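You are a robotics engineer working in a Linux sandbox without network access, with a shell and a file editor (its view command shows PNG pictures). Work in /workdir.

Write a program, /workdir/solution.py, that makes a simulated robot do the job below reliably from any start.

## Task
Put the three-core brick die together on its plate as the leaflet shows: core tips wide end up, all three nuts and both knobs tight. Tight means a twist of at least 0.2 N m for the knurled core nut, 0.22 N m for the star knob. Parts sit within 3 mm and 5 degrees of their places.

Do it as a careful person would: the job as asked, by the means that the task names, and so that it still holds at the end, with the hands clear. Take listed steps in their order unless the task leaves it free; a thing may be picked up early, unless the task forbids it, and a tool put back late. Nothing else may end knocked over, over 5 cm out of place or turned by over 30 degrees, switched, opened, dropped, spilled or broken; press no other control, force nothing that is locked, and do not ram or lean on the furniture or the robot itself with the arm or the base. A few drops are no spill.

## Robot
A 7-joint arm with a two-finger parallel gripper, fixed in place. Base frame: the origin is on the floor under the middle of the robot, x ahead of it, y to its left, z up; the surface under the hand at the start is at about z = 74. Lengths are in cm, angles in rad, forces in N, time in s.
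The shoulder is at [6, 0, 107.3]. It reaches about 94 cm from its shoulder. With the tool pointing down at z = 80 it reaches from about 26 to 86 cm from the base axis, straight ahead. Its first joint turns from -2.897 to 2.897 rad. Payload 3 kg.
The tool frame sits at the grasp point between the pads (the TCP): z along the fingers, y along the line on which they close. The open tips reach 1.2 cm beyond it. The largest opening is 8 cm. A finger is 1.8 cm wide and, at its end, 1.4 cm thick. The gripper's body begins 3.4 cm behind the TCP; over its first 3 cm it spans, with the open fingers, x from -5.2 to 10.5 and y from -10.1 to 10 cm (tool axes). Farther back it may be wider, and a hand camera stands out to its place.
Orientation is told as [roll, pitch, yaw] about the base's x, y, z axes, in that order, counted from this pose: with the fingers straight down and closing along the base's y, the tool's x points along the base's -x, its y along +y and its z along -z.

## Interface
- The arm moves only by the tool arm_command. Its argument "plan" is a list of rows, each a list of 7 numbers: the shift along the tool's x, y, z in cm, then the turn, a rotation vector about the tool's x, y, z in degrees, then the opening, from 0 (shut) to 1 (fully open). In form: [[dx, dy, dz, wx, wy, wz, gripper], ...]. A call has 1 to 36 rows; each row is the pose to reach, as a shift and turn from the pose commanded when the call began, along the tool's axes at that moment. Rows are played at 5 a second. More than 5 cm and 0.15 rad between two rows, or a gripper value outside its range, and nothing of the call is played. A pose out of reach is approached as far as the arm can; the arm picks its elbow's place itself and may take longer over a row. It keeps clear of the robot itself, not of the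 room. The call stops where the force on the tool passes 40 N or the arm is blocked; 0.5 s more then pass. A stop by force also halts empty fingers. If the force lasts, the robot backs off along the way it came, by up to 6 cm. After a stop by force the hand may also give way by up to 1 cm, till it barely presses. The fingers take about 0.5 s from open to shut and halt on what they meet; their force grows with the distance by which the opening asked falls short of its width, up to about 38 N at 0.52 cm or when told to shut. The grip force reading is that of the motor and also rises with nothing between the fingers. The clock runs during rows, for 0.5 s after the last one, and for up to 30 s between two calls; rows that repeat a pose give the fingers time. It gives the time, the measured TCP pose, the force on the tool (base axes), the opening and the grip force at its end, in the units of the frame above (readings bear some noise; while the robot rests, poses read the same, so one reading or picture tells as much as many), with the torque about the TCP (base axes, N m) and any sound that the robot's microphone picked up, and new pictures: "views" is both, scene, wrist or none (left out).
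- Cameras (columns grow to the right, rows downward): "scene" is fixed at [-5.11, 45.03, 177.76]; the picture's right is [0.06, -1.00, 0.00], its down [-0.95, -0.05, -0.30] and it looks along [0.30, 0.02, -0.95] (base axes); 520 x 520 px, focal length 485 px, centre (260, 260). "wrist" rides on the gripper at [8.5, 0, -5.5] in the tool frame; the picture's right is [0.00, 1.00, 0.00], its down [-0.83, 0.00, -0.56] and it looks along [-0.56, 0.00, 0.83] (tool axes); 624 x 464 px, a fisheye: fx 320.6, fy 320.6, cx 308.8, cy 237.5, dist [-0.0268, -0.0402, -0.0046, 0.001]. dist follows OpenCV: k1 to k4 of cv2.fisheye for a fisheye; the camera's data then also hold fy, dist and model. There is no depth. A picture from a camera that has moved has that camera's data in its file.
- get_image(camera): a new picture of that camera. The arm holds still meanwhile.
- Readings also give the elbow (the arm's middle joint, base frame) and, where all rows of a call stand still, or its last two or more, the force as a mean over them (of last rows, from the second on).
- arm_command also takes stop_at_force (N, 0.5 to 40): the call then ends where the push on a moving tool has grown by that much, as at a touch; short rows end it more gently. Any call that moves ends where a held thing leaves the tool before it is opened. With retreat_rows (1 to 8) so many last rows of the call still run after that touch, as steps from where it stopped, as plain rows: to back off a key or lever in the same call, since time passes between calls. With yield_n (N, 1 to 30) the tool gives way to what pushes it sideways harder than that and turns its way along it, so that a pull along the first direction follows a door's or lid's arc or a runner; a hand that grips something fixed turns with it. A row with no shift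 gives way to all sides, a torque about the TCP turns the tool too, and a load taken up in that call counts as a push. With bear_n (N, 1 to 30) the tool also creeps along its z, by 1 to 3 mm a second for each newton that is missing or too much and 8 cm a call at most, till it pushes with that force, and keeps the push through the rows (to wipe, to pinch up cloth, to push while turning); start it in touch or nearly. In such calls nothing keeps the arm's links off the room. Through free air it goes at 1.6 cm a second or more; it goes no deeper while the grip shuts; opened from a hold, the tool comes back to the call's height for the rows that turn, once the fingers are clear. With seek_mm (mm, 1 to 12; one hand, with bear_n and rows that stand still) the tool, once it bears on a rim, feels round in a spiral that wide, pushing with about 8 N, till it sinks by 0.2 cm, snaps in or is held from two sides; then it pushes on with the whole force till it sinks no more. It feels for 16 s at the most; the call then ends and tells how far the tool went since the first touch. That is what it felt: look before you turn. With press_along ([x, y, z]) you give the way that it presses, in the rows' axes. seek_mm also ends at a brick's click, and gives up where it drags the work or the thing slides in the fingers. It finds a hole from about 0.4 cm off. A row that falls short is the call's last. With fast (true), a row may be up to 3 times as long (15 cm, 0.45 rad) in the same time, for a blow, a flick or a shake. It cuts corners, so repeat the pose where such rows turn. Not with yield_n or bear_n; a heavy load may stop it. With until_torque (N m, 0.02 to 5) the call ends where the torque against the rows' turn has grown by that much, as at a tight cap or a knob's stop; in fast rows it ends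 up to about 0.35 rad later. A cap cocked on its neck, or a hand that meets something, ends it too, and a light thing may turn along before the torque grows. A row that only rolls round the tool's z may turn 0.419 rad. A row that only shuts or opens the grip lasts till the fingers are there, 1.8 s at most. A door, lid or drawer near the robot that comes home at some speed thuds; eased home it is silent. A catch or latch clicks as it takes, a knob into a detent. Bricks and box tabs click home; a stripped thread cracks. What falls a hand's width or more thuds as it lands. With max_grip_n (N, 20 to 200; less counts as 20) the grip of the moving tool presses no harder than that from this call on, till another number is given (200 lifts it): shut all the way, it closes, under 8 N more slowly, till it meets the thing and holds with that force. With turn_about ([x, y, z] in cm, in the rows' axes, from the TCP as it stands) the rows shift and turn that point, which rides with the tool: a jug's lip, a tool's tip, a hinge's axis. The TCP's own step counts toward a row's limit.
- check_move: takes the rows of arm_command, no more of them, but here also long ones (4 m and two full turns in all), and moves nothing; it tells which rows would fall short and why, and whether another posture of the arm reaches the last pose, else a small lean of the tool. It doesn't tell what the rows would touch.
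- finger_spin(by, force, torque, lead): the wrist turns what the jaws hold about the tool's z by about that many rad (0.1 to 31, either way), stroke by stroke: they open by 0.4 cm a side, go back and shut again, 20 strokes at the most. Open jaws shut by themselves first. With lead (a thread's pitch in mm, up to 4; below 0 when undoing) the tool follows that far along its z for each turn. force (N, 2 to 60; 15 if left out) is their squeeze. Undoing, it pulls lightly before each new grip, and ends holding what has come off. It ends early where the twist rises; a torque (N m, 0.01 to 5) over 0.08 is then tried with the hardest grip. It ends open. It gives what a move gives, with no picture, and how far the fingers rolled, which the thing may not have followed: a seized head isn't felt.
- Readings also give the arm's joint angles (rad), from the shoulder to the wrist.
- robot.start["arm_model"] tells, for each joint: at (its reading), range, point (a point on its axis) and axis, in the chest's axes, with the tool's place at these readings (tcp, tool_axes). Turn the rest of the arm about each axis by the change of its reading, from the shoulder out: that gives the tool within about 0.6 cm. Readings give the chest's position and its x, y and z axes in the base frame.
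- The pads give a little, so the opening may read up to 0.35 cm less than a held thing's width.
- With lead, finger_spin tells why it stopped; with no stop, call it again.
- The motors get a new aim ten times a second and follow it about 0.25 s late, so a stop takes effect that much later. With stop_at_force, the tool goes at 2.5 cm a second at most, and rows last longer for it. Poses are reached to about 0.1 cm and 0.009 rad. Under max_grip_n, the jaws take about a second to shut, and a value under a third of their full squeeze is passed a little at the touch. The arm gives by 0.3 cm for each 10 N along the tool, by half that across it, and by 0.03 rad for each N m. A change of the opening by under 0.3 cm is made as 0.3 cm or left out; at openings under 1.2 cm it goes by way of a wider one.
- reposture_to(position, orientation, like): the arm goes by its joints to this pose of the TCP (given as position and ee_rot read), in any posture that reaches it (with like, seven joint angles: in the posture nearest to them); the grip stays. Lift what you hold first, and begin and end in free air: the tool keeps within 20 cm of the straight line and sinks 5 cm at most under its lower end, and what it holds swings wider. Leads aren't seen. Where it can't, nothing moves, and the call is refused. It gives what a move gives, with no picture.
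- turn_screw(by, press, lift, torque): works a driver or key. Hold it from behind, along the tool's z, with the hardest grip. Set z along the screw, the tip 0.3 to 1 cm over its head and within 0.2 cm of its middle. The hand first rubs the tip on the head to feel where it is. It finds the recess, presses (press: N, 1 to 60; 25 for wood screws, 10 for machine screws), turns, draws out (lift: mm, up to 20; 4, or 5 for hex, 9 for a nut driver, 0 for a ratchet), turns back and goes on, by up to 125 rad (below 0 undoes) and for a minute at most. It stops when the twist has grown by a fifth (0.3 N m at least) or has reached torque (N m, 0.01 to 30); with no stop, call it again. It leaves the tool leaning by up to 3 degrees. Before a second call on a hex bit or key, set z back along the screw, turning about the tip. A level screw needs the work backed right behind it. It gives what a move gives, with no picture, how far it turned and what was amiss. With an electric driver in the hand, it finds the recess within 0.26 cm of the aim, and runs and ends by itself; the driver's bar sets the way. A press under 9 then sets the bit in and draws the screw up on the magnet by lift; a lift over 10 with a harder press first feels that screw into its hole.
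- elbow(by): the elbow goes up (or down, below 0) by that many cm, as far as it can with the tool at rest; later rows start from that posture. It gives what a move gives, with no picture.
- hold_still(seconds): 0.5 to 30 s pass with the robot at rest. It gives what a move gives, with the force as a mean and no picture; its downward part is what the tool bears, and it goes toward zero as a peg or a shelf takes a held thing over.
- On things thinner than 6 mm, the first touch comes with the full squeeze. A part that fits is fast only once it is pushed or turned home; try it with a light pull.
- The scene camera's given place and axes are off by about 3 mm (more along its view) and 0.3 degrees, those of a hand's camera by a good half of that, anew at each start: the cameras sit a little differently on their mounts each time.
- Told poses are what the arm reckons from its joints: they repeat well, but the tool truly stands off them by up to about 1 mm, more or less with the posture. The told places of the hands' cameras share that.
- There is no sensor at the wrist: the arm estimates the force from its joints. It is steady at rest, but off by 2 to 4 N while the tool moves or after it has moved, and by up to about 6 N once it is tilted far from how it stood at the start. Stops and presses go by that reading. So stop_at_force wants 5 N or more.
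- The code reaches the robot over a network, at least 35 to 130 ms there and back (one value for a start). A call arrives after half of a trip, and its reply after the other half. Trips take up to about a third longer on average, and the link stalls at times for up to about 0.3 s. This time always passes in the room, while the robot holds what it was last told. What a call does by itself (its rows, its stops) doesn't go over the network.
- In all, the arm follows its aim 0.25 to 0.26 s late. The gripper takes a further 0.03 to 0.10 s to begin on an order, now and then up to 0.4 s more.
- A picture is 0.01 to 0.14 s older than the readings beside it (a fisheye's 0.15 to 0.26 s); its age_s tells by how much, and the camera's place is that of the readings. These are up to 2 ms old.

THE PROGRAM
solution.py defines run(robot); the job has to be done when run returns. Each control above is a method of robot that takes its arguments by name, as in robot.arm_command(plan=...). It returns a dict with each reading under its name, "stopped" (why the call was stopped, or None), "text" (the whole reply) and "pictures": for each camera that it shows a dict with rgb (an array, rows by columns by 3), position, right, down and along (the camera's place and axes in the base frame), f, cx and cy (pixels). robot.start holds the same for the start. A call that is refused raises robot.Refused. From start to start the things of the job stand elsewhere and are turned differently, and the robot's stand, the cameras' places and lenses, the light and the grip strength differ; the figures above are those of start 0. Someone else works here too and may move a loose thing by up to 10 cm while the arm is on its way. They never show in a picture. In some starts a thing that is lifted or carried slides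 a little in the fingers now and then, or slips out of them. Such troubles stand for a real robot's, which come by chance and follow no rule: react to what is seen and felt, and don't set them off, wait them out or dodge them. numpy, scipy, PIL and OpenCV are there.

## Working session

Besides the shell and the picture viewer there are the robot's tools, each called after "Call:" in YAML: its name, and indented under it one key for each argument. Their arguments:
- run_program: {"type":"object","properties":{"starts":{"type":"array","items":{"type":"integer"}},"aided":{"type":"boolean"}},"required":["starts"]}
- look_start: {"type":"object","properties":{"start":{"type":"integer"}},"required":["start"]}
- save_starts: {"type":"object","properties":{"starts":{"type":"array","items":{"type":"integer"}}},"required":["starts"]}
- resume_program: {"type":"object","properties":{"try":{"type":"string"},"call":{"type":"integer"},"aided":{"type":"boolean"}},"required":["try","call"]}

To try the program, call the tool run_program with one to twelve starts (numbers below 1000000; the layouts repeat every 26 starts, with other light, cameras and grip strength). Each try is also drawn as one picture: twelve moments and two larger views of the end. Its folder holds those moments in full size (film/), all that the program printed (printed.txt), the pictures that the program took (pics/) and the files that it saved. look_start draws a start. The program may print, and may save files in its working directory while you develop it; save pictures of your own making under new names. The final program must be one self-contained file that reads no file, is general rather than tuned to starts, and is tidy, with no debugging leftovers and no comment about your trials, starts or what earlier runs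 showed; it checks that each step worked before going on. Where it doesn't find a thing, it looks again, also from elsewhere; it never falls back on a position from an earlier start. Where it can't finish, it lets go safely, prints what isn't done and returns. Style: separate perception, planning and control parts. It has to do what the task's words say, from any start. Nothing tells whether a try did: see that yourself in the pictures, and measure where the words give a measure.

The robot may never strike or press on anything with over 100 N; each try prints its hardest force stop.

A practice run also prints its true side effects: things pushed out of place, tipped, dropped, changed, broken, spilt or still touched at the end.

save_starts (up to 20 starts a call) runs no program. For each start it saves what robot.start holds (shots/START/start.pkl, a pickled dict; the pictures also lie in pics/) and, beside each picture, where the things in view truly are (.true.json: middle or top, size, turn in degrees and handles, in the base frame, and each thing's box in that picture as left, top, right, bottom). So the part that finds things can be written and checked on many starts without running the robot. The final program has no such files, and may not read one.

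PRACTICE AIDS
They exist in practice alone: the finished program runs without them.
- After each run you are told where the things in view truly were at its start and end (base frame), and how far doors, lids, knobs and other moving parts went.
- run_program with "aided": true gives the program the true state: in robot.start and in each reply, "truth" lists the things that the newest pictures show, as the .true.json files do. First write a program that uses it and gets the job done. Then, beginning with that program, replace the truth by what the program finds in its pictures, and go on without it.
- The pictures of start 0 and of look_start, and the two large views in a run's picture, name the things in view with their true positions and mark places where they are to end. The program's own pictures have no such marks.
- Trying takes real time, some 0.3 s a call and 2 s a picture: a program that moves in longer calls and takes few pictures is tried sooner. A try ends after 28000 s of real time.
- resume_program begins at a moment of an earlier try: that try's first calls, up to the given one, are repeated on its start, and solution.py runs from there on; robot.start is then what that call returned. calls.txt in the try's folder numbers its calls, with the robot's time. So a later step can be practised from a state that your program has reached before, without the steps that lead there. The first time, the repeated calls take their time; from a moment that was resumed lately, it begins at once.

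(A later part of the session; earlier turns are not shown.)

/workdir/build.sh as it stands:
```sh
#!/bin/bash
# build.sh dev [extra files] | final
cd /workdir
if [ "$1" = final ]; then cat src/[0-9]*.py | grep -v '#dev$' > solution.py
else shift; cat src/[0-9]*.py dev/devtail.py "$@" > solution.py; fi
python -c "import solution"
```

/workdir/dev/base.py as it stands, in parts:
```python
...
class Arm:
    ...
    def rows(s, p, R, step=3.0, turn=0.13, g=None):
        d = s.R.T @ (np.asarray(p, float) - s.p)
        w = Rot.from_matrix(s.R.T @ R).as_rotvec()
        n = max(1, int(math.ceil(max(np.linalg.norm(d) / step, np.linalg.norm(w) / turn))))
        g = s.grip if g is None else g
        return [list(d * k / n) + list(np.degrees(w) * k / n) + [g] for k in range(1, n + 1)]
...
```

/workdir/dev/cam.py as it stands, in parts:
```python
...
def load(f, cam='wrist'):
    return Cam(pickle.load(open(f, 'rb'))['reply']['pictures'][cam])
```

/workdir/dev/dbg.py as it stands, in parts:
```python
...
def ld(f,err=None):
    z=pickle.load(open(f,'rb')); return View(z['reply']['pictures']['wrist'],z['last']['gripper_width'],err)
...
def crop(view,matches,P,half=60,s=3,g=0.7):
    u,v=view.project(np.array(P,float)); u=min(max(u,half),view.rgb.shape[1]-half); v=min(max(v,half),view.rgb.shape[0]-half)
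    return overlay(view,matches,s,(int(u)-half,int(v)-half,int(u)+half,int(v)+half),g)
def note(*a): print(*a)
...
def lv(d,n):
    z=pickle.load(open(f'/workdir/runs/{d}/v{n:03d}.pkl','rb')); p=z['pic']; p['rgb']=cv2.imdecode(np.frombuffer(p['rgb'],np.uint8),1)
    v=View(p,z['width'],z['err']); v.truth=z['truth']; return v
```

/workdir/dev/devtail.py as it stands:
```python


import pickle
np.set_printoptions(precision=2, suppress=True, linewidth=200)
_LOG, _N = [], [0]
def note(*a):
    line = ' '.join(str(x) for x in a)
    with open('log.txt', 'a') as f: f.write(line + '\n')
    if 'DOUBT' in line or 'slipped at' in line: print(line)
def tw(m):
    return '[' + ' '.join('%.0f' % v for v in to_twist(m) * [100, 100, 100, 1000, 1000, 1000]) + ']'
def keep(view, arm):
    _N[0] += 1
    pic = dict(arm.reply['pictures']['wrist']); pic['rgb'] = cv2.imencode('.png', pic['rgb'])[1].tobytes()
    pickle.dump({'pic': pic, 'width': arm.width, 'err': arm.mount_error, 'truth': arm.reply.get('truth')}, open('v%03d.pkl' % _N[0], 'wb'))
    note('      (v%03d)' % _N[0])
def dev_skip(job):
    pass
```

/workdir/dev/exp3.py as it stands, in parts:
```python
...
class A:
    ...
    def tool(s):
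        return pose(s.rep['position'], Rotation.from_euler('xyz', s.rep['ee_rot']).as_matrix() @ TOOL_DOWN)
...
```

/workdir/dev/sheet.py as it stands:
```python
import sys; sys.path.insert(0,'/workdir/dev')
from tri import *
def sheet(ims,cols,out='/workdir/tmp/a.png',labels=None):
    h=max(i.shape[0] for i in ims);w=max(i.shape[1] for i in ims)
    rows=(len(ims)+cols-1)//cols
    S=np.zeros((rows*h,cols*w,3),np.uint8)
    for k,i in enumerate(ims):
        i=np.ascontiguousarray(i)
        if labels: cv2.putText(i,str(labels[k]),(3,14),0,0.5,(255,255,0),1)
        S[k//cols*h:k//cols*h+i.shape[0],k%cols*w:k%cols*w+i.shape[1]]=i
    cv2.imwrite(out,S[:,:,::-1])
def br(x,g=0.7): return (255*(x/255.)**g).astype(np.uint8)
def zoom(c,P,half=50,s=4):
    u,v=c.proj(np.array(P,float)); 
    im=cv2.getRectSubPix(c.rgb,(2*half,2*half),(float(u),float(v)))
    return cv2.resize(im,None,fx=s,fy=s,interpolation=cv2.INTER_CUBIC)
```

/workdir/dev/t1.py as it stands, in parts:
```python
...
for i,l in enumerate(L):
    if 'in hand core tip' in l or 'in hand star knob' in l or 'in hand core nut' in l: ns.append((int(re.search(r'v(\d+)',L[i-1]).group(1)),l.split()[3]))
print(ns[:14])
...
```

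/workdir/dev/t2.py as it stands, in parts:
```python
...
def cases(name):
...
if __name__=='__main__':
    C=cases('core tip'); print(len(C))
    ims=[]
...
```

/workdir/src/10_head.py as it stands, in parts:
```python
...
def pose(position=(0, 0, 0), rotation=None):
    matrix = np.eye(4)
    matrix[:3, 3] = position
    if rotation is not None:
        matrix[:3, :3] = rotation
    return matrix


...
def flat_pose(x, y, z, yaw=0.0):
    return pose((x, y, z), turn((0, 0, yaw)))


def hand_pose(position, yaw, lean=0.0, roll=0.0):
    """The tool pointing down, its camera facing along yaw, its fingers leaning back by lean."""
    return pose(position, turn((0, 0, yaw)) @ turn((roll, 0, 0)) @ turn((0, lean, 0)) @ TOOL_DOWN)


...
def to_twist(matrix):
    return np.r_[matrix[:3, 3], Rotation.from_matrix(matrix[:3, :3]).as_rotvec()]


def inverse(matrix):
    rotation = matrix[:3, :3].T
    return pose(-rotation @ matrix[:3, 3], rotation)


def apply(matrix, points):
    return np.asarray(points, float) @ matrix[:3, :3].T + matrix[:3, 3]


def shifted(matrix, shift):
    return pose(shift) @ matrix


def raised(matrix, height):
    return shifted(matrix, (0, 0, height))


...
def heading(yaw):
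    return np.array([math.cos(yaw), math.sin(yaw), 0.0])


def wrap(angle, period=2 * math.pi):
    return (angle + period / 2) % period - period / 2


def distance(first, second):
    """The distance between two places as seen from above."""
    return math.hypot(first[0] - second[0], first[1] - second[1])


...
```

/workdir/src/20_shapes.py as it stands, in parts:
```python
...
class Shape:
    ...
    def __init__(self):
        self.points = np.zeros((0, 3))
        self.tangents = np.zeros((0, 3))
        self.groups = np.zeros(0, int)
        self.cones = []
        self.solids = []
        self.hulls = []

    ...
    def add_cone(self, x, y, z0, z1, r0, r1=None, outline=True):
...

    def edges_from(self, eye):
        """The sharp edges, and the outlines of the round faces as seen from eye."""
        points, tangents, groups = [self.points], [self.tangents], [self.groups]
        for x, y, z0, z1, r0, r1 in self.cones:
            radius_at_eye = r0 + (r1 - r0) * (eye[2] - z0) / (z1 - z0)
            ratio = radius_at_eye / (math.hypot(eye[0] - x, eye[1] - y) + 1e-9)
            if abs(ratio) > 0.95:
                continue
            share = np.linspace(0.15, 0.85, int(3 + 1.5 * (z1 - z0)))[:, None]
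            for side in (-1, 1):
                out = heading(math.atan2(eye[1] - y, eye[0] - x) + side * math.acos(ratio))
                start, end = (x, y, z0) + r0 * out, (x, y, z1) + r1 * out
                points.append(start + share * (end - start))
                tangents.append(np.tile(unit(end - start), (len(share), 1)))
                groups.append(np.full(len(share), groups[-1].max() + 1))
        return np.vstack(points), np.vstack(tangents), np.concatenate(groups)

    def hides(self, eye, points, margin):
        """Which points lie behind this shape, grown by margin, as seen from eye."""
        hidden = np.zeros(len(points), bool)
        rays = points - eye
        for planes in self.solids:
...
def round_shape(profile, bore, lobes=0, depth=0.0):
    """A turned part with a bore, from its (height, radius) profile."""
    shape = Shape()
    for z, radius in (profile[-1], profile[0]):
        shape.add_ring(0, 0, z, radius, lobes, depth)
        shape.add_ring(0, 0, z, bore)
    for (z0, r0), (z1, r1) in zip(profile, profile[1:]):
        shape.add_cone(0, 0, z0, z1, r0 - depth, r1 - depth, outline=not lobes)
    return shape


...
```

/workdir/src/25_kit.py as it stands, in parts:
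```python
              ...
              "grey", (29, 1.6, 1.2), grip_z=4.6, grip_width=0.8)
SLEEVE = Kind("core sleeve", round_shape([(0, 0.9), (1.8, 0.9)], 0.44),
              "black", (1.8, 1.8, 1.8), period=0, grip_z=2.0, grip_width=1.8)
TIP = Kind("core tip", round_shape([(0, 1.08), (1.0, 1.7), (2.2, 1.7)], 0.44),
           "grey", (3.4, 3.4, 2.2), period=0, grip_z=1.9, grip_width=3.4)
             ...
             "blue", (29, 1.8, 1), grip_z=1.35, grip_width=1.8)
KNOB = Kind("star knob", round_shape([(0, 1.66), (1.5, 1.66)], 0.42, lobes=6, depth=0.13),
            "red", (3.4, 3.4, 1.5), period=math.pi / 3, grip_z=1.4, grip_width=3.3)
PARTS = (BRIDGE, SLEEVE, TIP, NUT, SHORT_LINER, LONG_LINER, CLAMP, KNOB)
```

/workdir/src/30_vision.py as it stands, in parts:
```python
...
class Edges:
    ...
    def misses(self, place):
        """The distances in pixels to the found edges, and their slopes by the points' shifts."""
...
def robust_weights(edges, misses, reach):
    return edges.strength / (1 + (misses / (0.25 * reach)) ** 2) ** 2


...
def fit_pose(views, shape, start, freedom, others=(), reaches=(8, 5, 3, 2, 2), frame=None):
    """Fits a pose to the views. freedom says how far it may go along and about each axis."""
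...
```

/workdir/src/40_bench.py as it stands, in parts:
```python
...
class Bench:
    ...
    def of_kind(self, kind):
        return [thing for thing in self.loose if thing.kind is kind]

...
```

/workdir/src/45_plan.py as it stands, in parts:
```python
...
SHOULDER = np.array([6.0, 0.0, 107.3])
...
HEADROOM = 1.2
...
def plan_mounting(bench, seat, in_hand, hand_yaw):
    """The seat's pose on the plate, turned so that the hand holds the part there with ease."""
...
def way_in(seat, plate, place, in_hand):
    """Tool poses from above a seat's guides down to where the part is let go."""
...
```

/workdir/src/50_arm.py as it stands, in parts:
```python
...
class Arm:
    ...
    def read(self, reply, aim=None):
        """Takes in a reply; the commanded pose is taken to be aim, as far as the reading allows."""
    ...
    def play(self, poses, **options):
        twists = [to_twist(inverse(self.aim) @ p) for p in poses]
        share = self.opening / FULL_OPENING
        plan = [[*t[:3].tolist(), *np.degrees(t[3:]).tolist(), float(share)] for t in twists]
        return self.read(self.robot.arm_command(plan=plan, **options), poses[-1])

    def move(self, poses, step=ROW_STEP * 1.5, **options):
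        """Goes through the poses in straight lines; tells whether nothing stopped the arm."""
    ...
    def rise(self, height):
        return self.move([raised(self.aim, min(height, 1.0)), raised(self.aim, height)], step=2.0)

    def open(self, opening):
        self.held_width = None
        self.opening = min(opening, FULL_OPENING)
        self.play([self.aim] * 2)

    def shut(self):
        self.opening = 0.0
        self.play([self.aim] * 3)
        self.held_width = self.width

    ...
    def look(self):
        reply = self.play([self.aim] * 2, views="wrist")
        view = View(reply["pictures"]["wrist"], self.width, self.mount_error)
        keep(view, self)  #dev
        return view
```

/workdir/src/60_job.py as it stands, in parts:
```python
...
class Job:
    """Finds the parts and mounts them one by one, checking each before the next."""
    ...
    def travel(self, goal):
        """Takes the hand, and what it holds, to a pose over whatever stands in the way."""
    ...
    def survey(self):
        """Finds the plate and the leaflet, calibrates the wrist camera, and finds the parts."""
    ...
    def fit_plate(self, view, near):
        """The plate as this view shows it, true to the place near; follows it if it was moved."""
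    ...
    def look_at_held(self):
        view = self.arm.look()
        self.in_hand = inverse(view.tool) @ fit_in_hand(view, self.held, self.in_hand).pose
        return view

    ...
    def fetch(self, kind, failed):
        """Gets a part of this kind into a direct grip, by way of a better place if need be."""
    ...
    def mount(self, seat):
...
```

View /workdir/tmp/a.png

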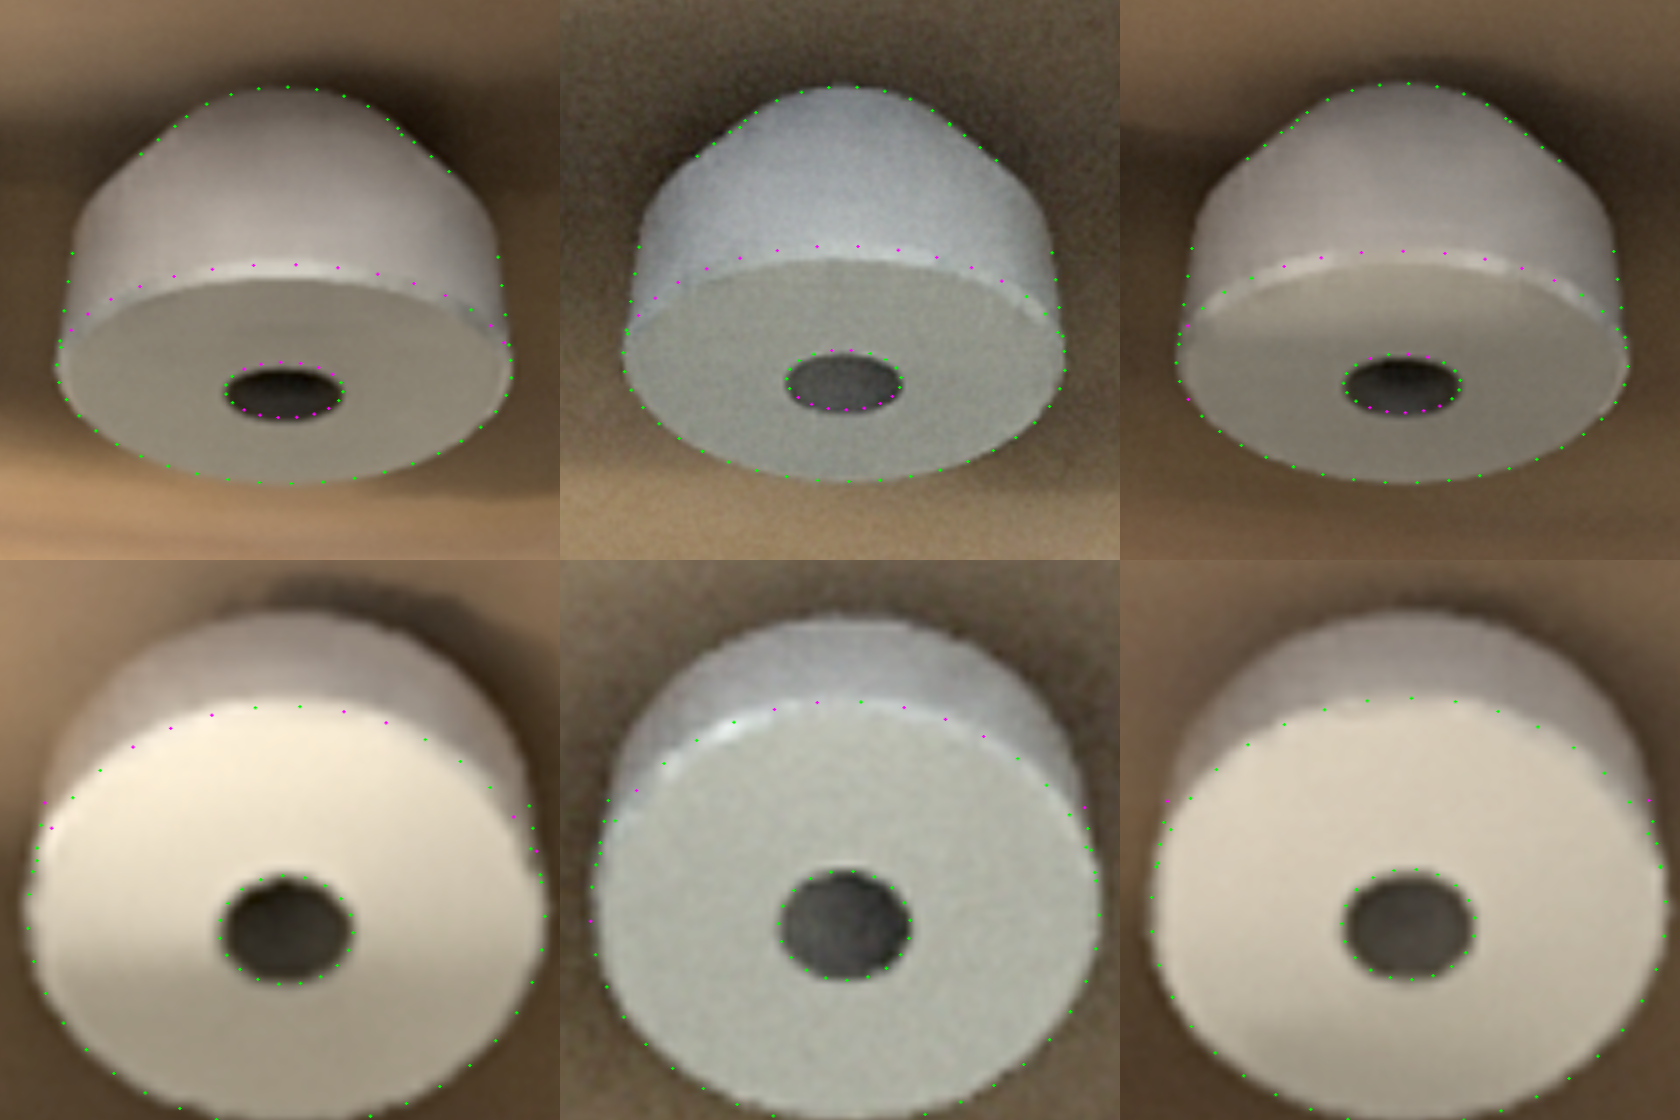

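```bash
cd /workdir; python - <<'E'
import re
s=open('src/20_shapes.py').read()
s=s.replace('''        self.cones = []
        self.solids''','''        self.cones = []
        self.knees = []
        self.solids''')
s=s.replace('''                groups.append(np.full(len(share), groups[-1].max() + 1))
        return''','''                groups.append(np.full(len(share), groups[-1].max() + 1))
        for ring, around, below, above in self.knees:
            outline = ((eye - ring) * below).sum(axis=1) * ((eye - ring) * above).sum(axis=1) < 0
            points.append(ring[outline])
            tangents.append(around[outline])
            groups.append(np.full(outline.sum(), 99))
        return''')
s=s.replace('''    def edges_from(self, eye):''','''    def add_knee(self, below, knee, above):
        """A blunt edge of a turned profile, which shows only where it is part of the outline."""
        out = np.array([heading(angle) for angle in np.arange(36) * math.pi / 18])
        normals = [(z1 - z0) * out + (0, 0, r0 - r1) for (z0, r0), (z1, r1) in ((below, knee), (knee, above))]
        self.knees.append((knee[1] * out + (0, 0, knee[0]), np.cross((0, 0, 1), out), *normals))

    def edges_from(self, eye):''')
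s=s.replace('''        shape.add_cone(0, 0, z0, z1, r0 - depth, r1 - depth, outline=not lobes)
''','''        shape.add_cone(0, 0, z0, z1, r0 - depth, r1 - depth, outline=not lobes and z1 - z0 > 0.3)
    for corners in zip(profile, profile[1:], profile[2:]):
        shape.add_knee(*corners)
''')
open('src/20_shapes.py','w').write(s)
E
cat > dev/t3.py <<'E'
from t2 import *
def fitparams(name,mk,p0,yawfree=0):
    C=cases(name); p=np.array(p0,float)
    for it in range(5):
        sh=mk(p); rows=[]; res=[]; W=[]; sup=[]
        for k,(d,n,vs,P) in enumerate(C):
            f=fit_pose(vs,sh,P,np.array([.2,.2,.02,0,0,yawfree]),(),(3,2,2)); sup.append(f.support); C[k]=(d,n,vs,f.pose)
            for e in f.edges:
                eye=apply(inverse(f.pose),e.view.eye)
                base=sh.edges_from(eye)[0]
                idx=np.array([np.argmin(np.linalg.norm(base-q,axis=1)) for q in e.local])
                m,sl=e.misses(f.pose); J=[]
                for j in range(len(p)):
                    q=p.copy(); q[j]+=1e-4; b2=mk(q).edges_from(eye)[0]
                    if b2.shape!=base.shape: J.append(np.zeros(len(m))); continue
                    J.append((((b2-base)[idx]/1e-4)@f.pose[:3,:3].T*sl).sum(1))
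                rows.append(np.array(J).T); res.append(m); W.append(robust_weights(e,m,4))
        J=np.vstack(rows); m=np.concatenate(res); w=np.concatenate(W)
        print(name,p,'sup %.3f'%np.mean(sup))
        p-=np.linalg.solve((J.T*w)@J+np.eye(len(p))*100,(J.T*w)@m)*1.3
    return C,mk(p)
fitparams('core tip',lambda p:round_shape([(0,p[0]),(p[1],p[2]),(p[3],p[2]),(p[5],p[4])],p[6]),[1.08,1.0,1.7,2.1,1.6,2.2,0.44])
fitparams('core nut',lambda p:round_shape([(0,p[0]),(p[1],p[0])],p[2]),[1.32,1.3,.42])
fitparams('core sleeve',lambda p:round_shape([(0,p[0]),(p[1],p[0])],p[2]),[.9,1.8,.44])
C,sh=fitparams('star knob',lambda p:round_shape([(0,p[0]),(p[1],p[0])],p[2],6,p[3]),[1.66,1.5,.42,.13],0.2)
d,n,vs,P=C[0]
f=fit_pose(vs,sh,P,np.array([.2,.2,.02,0,0,.2]),(),(3,2,2))
sheet([crop(vs[1],f.edges,P[:3,3]+(0,0,1.),70,4),crop(vs[0],f.edges,P[:3,3]+(0,0,1.),40,7)],2)
E
cd dev && python t3.py
```

```text
core tip [1.08 1.   1.7  2.1  1.6  2.2  0.44] sup 0.774
core tip [1.095 0.976 1.695 2.128 1.624 2.219 0.44 ] sup 0.835
core tip [1.095 0.98  1.694 2.131 1.627 2.219 0.44 ] sup 0.841
core tip [1.094 0.982 1.693 2.135 1.628 2.219 0.44 ] sup 0.841
core tip [1.092 0.984 1.693 2.137 1.628 2.22  0.439] sup 0.840
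core nut [1.32 1.3  0.42] sup 0.769
core nut [1.324 1.308 0.414] sup 0.786
core nut [1.325 1.311 0.413] sup 0.783
core nut [1.324 1.313 0.412] sup 0.782
core nut [1.323 1.315 0.412] sup 0.783
core sleeve [0.9  1.8  0.44] sup 0.851
core sleeve [0.896 1.807 0.438] sup 0.866
core sleeve [0.894 1.809 0.438] sup 0.867
core sleeve [0.893 1.81  0.437] sup 0.863
core sleeve [0.892 1.81  0.437] sup 0.863
star knob [1.66 1.5  0.42 0.13] sup 0.436
star knob [1.678 1.525 0.418 0.127] sup 0.500
star knob [1.677 1.548 0.416 0.127] sup 0.684
star knob [1.67  1.563 0.417 0.129] sup 0.699
star knob [1.663 1.569 0.417 0.128] sup 0.699
```

View /workdir/tmp/a.png

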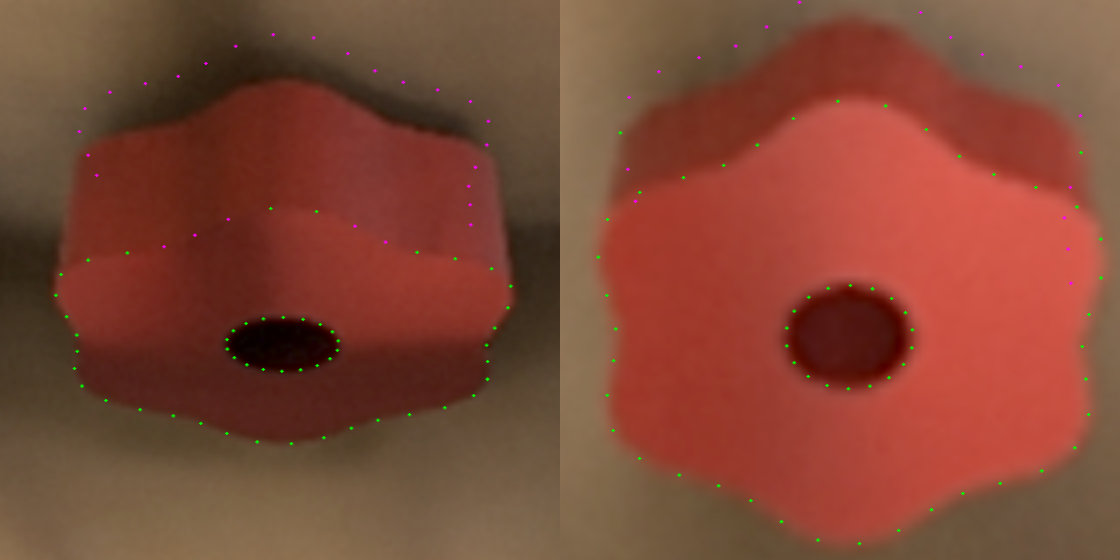

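```bash
cd /workdir; python - <<'E'
import json,glob
seen={}
for f in glob.glob('shots/*/pics/*.true.json')+glob.glob('shots/*/*.true.json'):
    z=json.load(open(f))
    for t in (z if isinstance(z,list) else z.get('things',[])):
        seen.setdefault(t.get('name'),t)
for k,v in seen.items(): print(v)
E
ls pics tmp runs/003_start0 runs/003_start0/pics runs/004_start0/pics | head -90 | tr '\n' ' '
```

```text
{'name': 'core bridge', 'centre': [33.4, 45.2, 77.1], 'size': [29.0, 1.6, 6.2], 'yaw': -47.0, 'tilt': 0, 'foot_top_z': [74.0, 80.2], 'box': [402, -44, 613, 166]}
{'name': 'core sleeve', 'centre': [67.6, 52.8, 74.9], 'size': [1.8, 1.8, 1.8], 'yaw': 3.0, 'tilt': 0, 'foot_top_z': [74.0, 75.8], 'box': [502, 264, 516, 280]}
{'name': 'core tip', 'centre': [56.2, 19.1, 75.1], 'size': [3.4, 3.4, 2.2], 'yaw': 140.0, 'tilt': 0, 'foot_top_z': [74.0, 76.2], 'box': [303, 198, 330, 226]}
{'name': 'short liner', 'centre': [15.2, 72.4, 75.5], 'size': [11.9, 1.8, 3.0], 'yaw': -47.0, 'tilt': 0, 'foot_top_z': [74.0, 77.0]}
{'name': 'long liner', 'centre': [9.2, 61.3, 75.5], 'size': [15.6, 1.8, 3.0], 'yaw': -62.0, 'tilt': 0, 'foot_top_z': [74.0, 77.0]}
{'name': 'clamp bar', 'centre': [9.2, 52.5, 74.5], 'size': [29.0, 1.8, 1.0], 'yaw': -45.0, 'tilt': 0, 'foot_top_z': [74.0, 75.0], 'box': [471, -52, 545, 7]}
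{'name': 'knurled core nut', 'centre': [39.1, 27.9, 74.6], 'size': [2.7, 2.7, 1.3], 'yaw': 102.0, 'tilt': 0, 'foot_top_z': [74.0, 75.3], 'box': [384, 62, 413, 89]}
pics:  runs/003_start0: calls.txt film film.png leaf0.pkl leaf1.pkl leaf2.pkl leaf3.pkl leaf4.pkl leaf5.pkl pics plate0.pkl plate1.pkl plate10.pkl plate2.pkl plate3.pkl plate4.pkl plate5.pkl plate6.pkl plate7.pkl plate8.pkl plate9.pkl printed.txt scene.pkl solution.py  runs/003_start0/pics: 000_scene.json 000_scene.png 000_wrist.json 000_wrist.png 003_wrist.json 003_wrist.png 006_wrist.json 006_wrist.png 008_wrist.json 008_wrist.png 010_wrist.json 010_wrist.png 013_wrist.json 013_wrist.png 015_wrist.json 015_wrist.png 017_wrist.json 017_wrist.png 020_wrist.json 020_wrist.png 022_wrist.json 022_wrist.png 024_wrist.json 024_wrist.png 027_wrist.json 027_wrist.png 029_wrist.json 029_wrist.png 031_wrist.json 031_wrist.png 034_wrist.json 034_wrist.png 036_wrist.json 036_wrist.png 038_wrist.json 038_wrist.png 040_wrist.json 040_wrist.png 041_scene.json 041_scene.png  runs/004_start0/pics: 000_scene.json 000_scene.png 000_wrist.json 000_wrist.png 004_wrist.json 004_wrist.png 009_wrist.json 009_wrist.png 014_wrist.json 014_wrist.png 019_wrist.json 019_wrist.png 023_wrist.json 023_wrist.png 028_wrist.json 028_wrist.png 033_wrist.json 033_wrist.png 038_wrist.json 
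```

```bash
cd /workdir; cat > dev/t4.py <<'E'
from dbg import *
ims=[]
for k in range(6):
    v=ld(f'/workdir/runs/003_start0/leaf{k}.pkl'); ims.append(cv2.rotate(br(v.rgb,0.9),cv2.ROTATE_180))
sheet(ims,3)
for n in (92,93): print([t for t in lv('009_start0',n).truth if 'knob' in t['name']])
E
cd dev && python t4.py
```

```text
[]
[]
```

View /workdir/tmp/a.png

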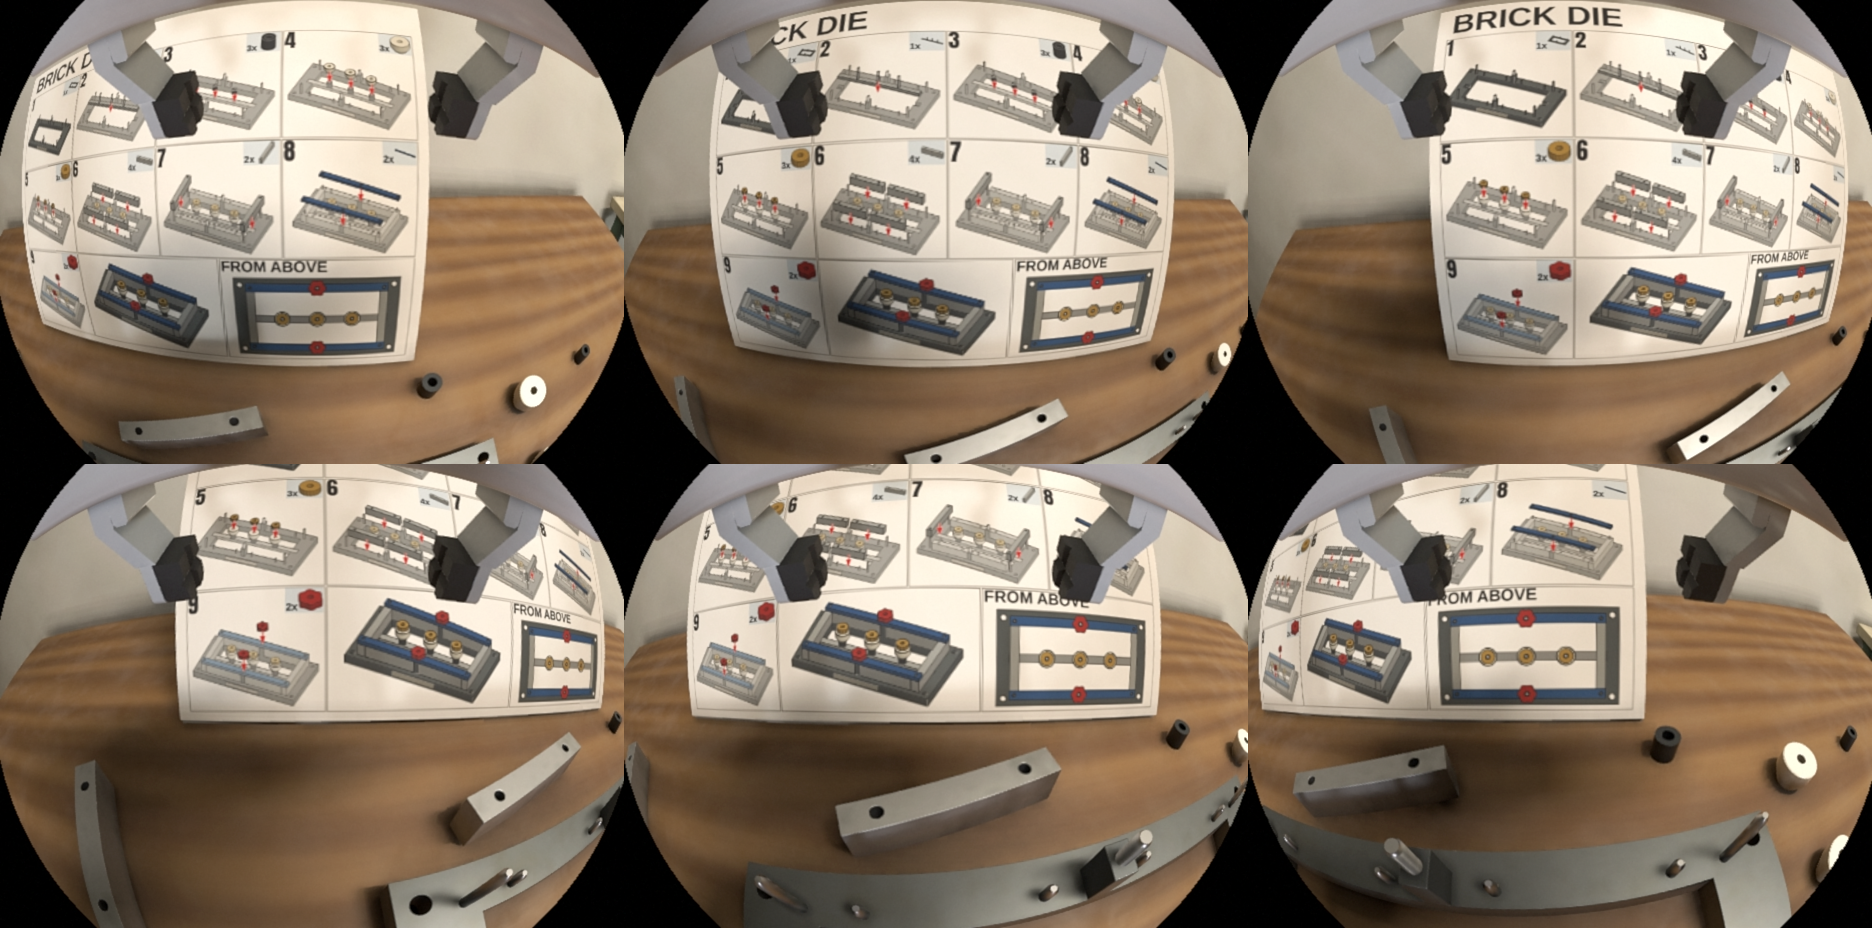

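```bash
cd /workdir; python - <<'E'
s=open('src/25_kit.py').read()
s=s.replace('[(0, 1.08), (1.0, 1.7), (2.2, 1.7)]','[(0, 1.1), (1.0, 1.7), (2.12, 1.7), (2.2, 1.62)]')
s=s.replace('round_shape([(0, 1.66), (1.5, 1.66)]','round_shape([(0.4, 1.66), (1.6, 1.66)]').replace('(3.4, 3.4, 1.5)','(3.4, 3.4, 1.6)').replace('grip_z=1.4, grip_width=3.3','grip_z=1.5, grip_width=3.3')
open('src/25_kit.py','w').write(s)
E
cat > dev/x5.py <<'E'

def brief(r):
    return {k: v for k, v in r.items() if k not in ('pictures', 'text', 'truth', 'joint angles', 'elbow', 'chest position', 'chest axes')}
OFFS = [0, .15, .35, .15, .15, .3, 0, .15, .3, .45]
def x_insert(self, seat):
    arm, bench = self.arm, self.bench
    k = len(bench.filled_seats)
    place = plan_mounting(bench, seat, self.in_hand, arm.yaw)
    self.travel(raised(way_in(seat, bench.plate.pose, place, self.in_hand)[0], HEADROOM - 0.4))
    view = self.look_at_held()
    plate = self.fit_plate(view, seat.pose)
    h = lambda: to_twist(inverse(plate @ seat.pose) @ arm.tool @ self.in_hand)[:3]
    nudge = OFFS[k] * plate[:3, 0]
    poses = [shifted(p, nudge) for p in way_in(seat, plate, place, self.in_hand)]
    arm.move([poses[0]] * 2, step=0.5)
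    if k not in (4, 5):
        arm.move(poses[1:], step=0.3, stop_at_force=14)
        note('   X down', OFFS[k], h(), arm.reply['ft_force'])
    if k == 3:
        if h()[2] < 4: return
    if h()[2] > seat.rest + 0.2:
        t = arm.reply['time']
        r = arm.play([arm.aim] * 3, bear_n=12, seek_mm=4 if OFFS[k] < .2 else 8)
        arm.aim = arm.tool
        note('   X seek', h(), r['time'] - t, brief(r), r['text'][:500] if k in (1, 8) else '')
        arm.look()
    if h()[2] > seat.rest + 0.4:
        arm.rise(3); OFFS[k] = 0
        return x_insert(self, seat)
def x_tighten(self, seat):
    arm = self.arm; self.held = None
    k = len(self.bench.filled_seats)
    for _ in range(4):
        arm.held_width = None
        r = arm.read(self.robot.finger_spin(by=31, force=20, torque=(0.22, 0.28, 0.35)[k - 7], lead=1.25))
        arm.opening = arm.width
        note('   X spin', brief(r))
        if r['stopped']: break
    arm.look()
    sgn = 1
    def sweep(steps, d):
        out = []
        for _ in range(steps):
            r = arm.play([arm.aim @ flat_pose(0, 0, 0, d)] * 2)
            out.append('%.3f:%.2f' % (wrap(-arm.yaw + y0), -r['torque'][2]))
        note('   X sweep', d, ' '.join(out))
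    y0 = arm.yaw
    sweep(3, -0.03); sweep(3, 0.03)
    arm.shut(); note('   X shut', brief(arm.reply))
    sweep(8, 0.02); sweep(30, -0.03); sweep(36, 0.025)
    arm.open(4.2)
def x_work(self):
    self.survey()
    arm, bench = self.arm, self.bench
    knob = min(bench.of_kind(KNOB), key=lambda t: distance(t.place, SHOULDER))
    for seat in list(bench.open_seats)[:10]:
        note(seat.kind.name, seat.pose[:2, 3], 't', arm.reply['time'])
        self.mount(seat)
    self.fetch(KNOB, [])
    arm.rise(2.5); arm.look()
    p = arm.tool[:3, 3].copy(); yaw = arm.yaw
    arm.move([hand_pose(p + (0, 0, 4), yaw, 0), hand_pose(p + (0, 0, 4), yaw, 1.0)])
    arm.open(6); self.held = None
    self.travel(hand_pose(p + (0, 0, 8), yaw, 0)); arm.look()
Job.insert, Job.tighten, Job.work = x_insert, x_tighten, x_work
E
./build.sh dev dev/x5.py
```

```text
(no output)
```

Call:
run_program:
  starts: [8,3]
  aided: true

```text
start 8: the program ran to its end; ended at 1154 s after 446 calls; force stops 1, the hardest at 40 N; side effects: none; picture: runs/010_start8/film.png
truly, at the start (base frame, cm): core bridge middle [41.6, 13.8, 77.1], turned -87.0 degrees; core sleeve middle [45.1, -14.9, 74.9], turned 44.0 degrees; core tip middle [57.7, -17.5, 75.1], turned -76.0 degrees; core sleeve middle [66.5, -1.6, 74.9], turned -178.0 degrees; core tip middle [63.2, -17.2, 75.1], turned -85.0 degrees; core sleeve middle [47.7, -21.7, 74.9], turned 35.0 degrees; core tip middle [70.7, -29.2, 75.1], turned 16.0 degrees; short liner middle [71.4, 38.8, 75.5], turned 65.0 degrees; short liner middle [49.2, 31.8, 75.5], turned 62.0 degrees; short liner middle [57.9, 35.2, 75.5], turned -81.0 degrees; short liner middle [64.6, 31.8, 75.5], turned -86.0 degrees; long liner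 middle [41.3, 38.8, 75.5], turned 78.0 degrees; clamp bar middle [31.7, -1.4, 74.5], turned 88.0 degrees; long liner middle [34.0, 35.0, 75.5], turned 84.0 degrees; clamp bar middle [35.7, 7.6, 74.5], turned -90.0 degrees; knurled core nut middle [39.7, -16.5, 74.6], turned 13.0 degrees
truly, at the end (base frame, cm): core bridge middle [53.7, 4.9, 78.0], turned -90.0 degrees; core sleeve middle [53.7, -2.4, 77.0], turned 149.0 degrees; core tip middle [53.8, 12.1, 79.0], turned -92.0 degrees; core sleeve middle [53.7, 4.9, 77.0], turned -176.0 degrees; core tip middle [53.8, 4.9, 79.0], turned -72.0 degrees; core sleeve middle [53.8, 12.1, 77.0], turned 34.0 degrees; core tip middle [53.7, -2.4, 79.0], turned 10.0 degrees; short liner middle [71.4, 38.8, 75.5], turned 65.0 degrees; short liner middle [49.2, 31.8, 75.5], turned 62.0 degrees; short liner middle [57.9, 35.2, 75.5], turned -81.0 degrees; short liner middle [64.6, 31.8, 75.5], turned -86.0 degrees; long liner middle [41.3, 38.8, 75.5], turned 78.0 degrees; clamp bar middle [31.7, -1.4, 74.5], turned 88.0 degrees; long liner middle [34.0, 35.0, 75.5], turned 84.0 degrees; clamp bar middle [35.7, 7.6, 74.5], turned -90.0 degrees; knurled core nut middle [53.7, 12.1, 80.8], turned 5.0 degrees
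   DOUBT

start 3: the program ran to its end; ended at 1341 s after 465 calls; force stops 0; side effects: die knob1 on the floor; picture: runs/010_start3/film.png
truly, at the start (base frame, cm): core bridge middle [33.4, 45.2, 77.1], turned -47.0 degrees; core sleeve middle [67.6, 52.8, 74.9], turned 3.0 degrees; core tip middle [56.2, 19.1, 75.1], turned 140.0 degrees; core sleeve middle [40.2, 21.3, 74.9], turned 139.0 degrees; core tip middle [57.3, 36.0, 75.1], turned 33.0 degrees; core sleeve middle [63.0, 45.2, 74.9], turned -92.0 degrees; core tip middle [76.8, 50.5, 75.1], turned 153.0 degrees; short liner middle [15.2, 72.4, 75.5], turned -47.0 degrees; short liner middle [20.6, 74.0, 75.5], turned -47.0 degrees; short liner middle [21.0, 80.5, 75.5], turned -49.0 degrees; short liner middle [26.1, 85.5, 75.5], turned 150.0 degrees; long liner middle [9.2, 61.3, 75.5], turned -62.0 degrees; clamp bar middle [9.2, 52.5, 74.5], turned -45.0 degrees; long liner middle [12.0, 69.4, 75.5], turned -44.0 degrees; clamp bar middle [27.2, 44.1, 74.5], turned -40.0 degrees; knurled core nut middle [39.1, 27.9, 74.6], turned 102.0 degrees
truly, at the end (base frame, cm): core bridge middle [41.5, 55.7, 78.0], turned -46.0 degrees; core sleeve middle [46.6, 50.6, 77.0], turned -1.0 degrees; core tip middle [36.4, 60.9, 79.0], turned 135.0 degrees; core tip middle [41.5, 55.7, 79.0], turned 42.0 degrees; core sleeve middle [41.5, 55.7, 77.0], turned -79.0 degrees; core tip middle [46.6, 50.6, 79.0], turned -2.0 degrees; short liner middle [15.2, 72.4, 75.5], turned -47.0 degrees; short liner middle [20.6, 74.0, 75.5], turned -47.0 degrees; short liner middle [21.0, 80.5, 75.5], turned -49.0 degrees; short liner middle [26.1, 85.5, 75.5], turned 150.0 degrees; long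 liner middle [9.2, 61.3, 75.5], turned -62.0 degrees; clamp bar middle [9.2, 52.5, 74.5], turned -45.0 degrees; long liner middle [12.0, 69.4, 75.5], turned -44.0 degrees; clamp bar middle [27.2, 44.1, 74.5], turned -40.0 degrees; knurled core nut middle [36.4, 60.8, 80.8], turned 83.0 degrees; knurled core nut middle [41.5, 55.7, 80.8], turned -171.0 degrees
   DOUBT
```

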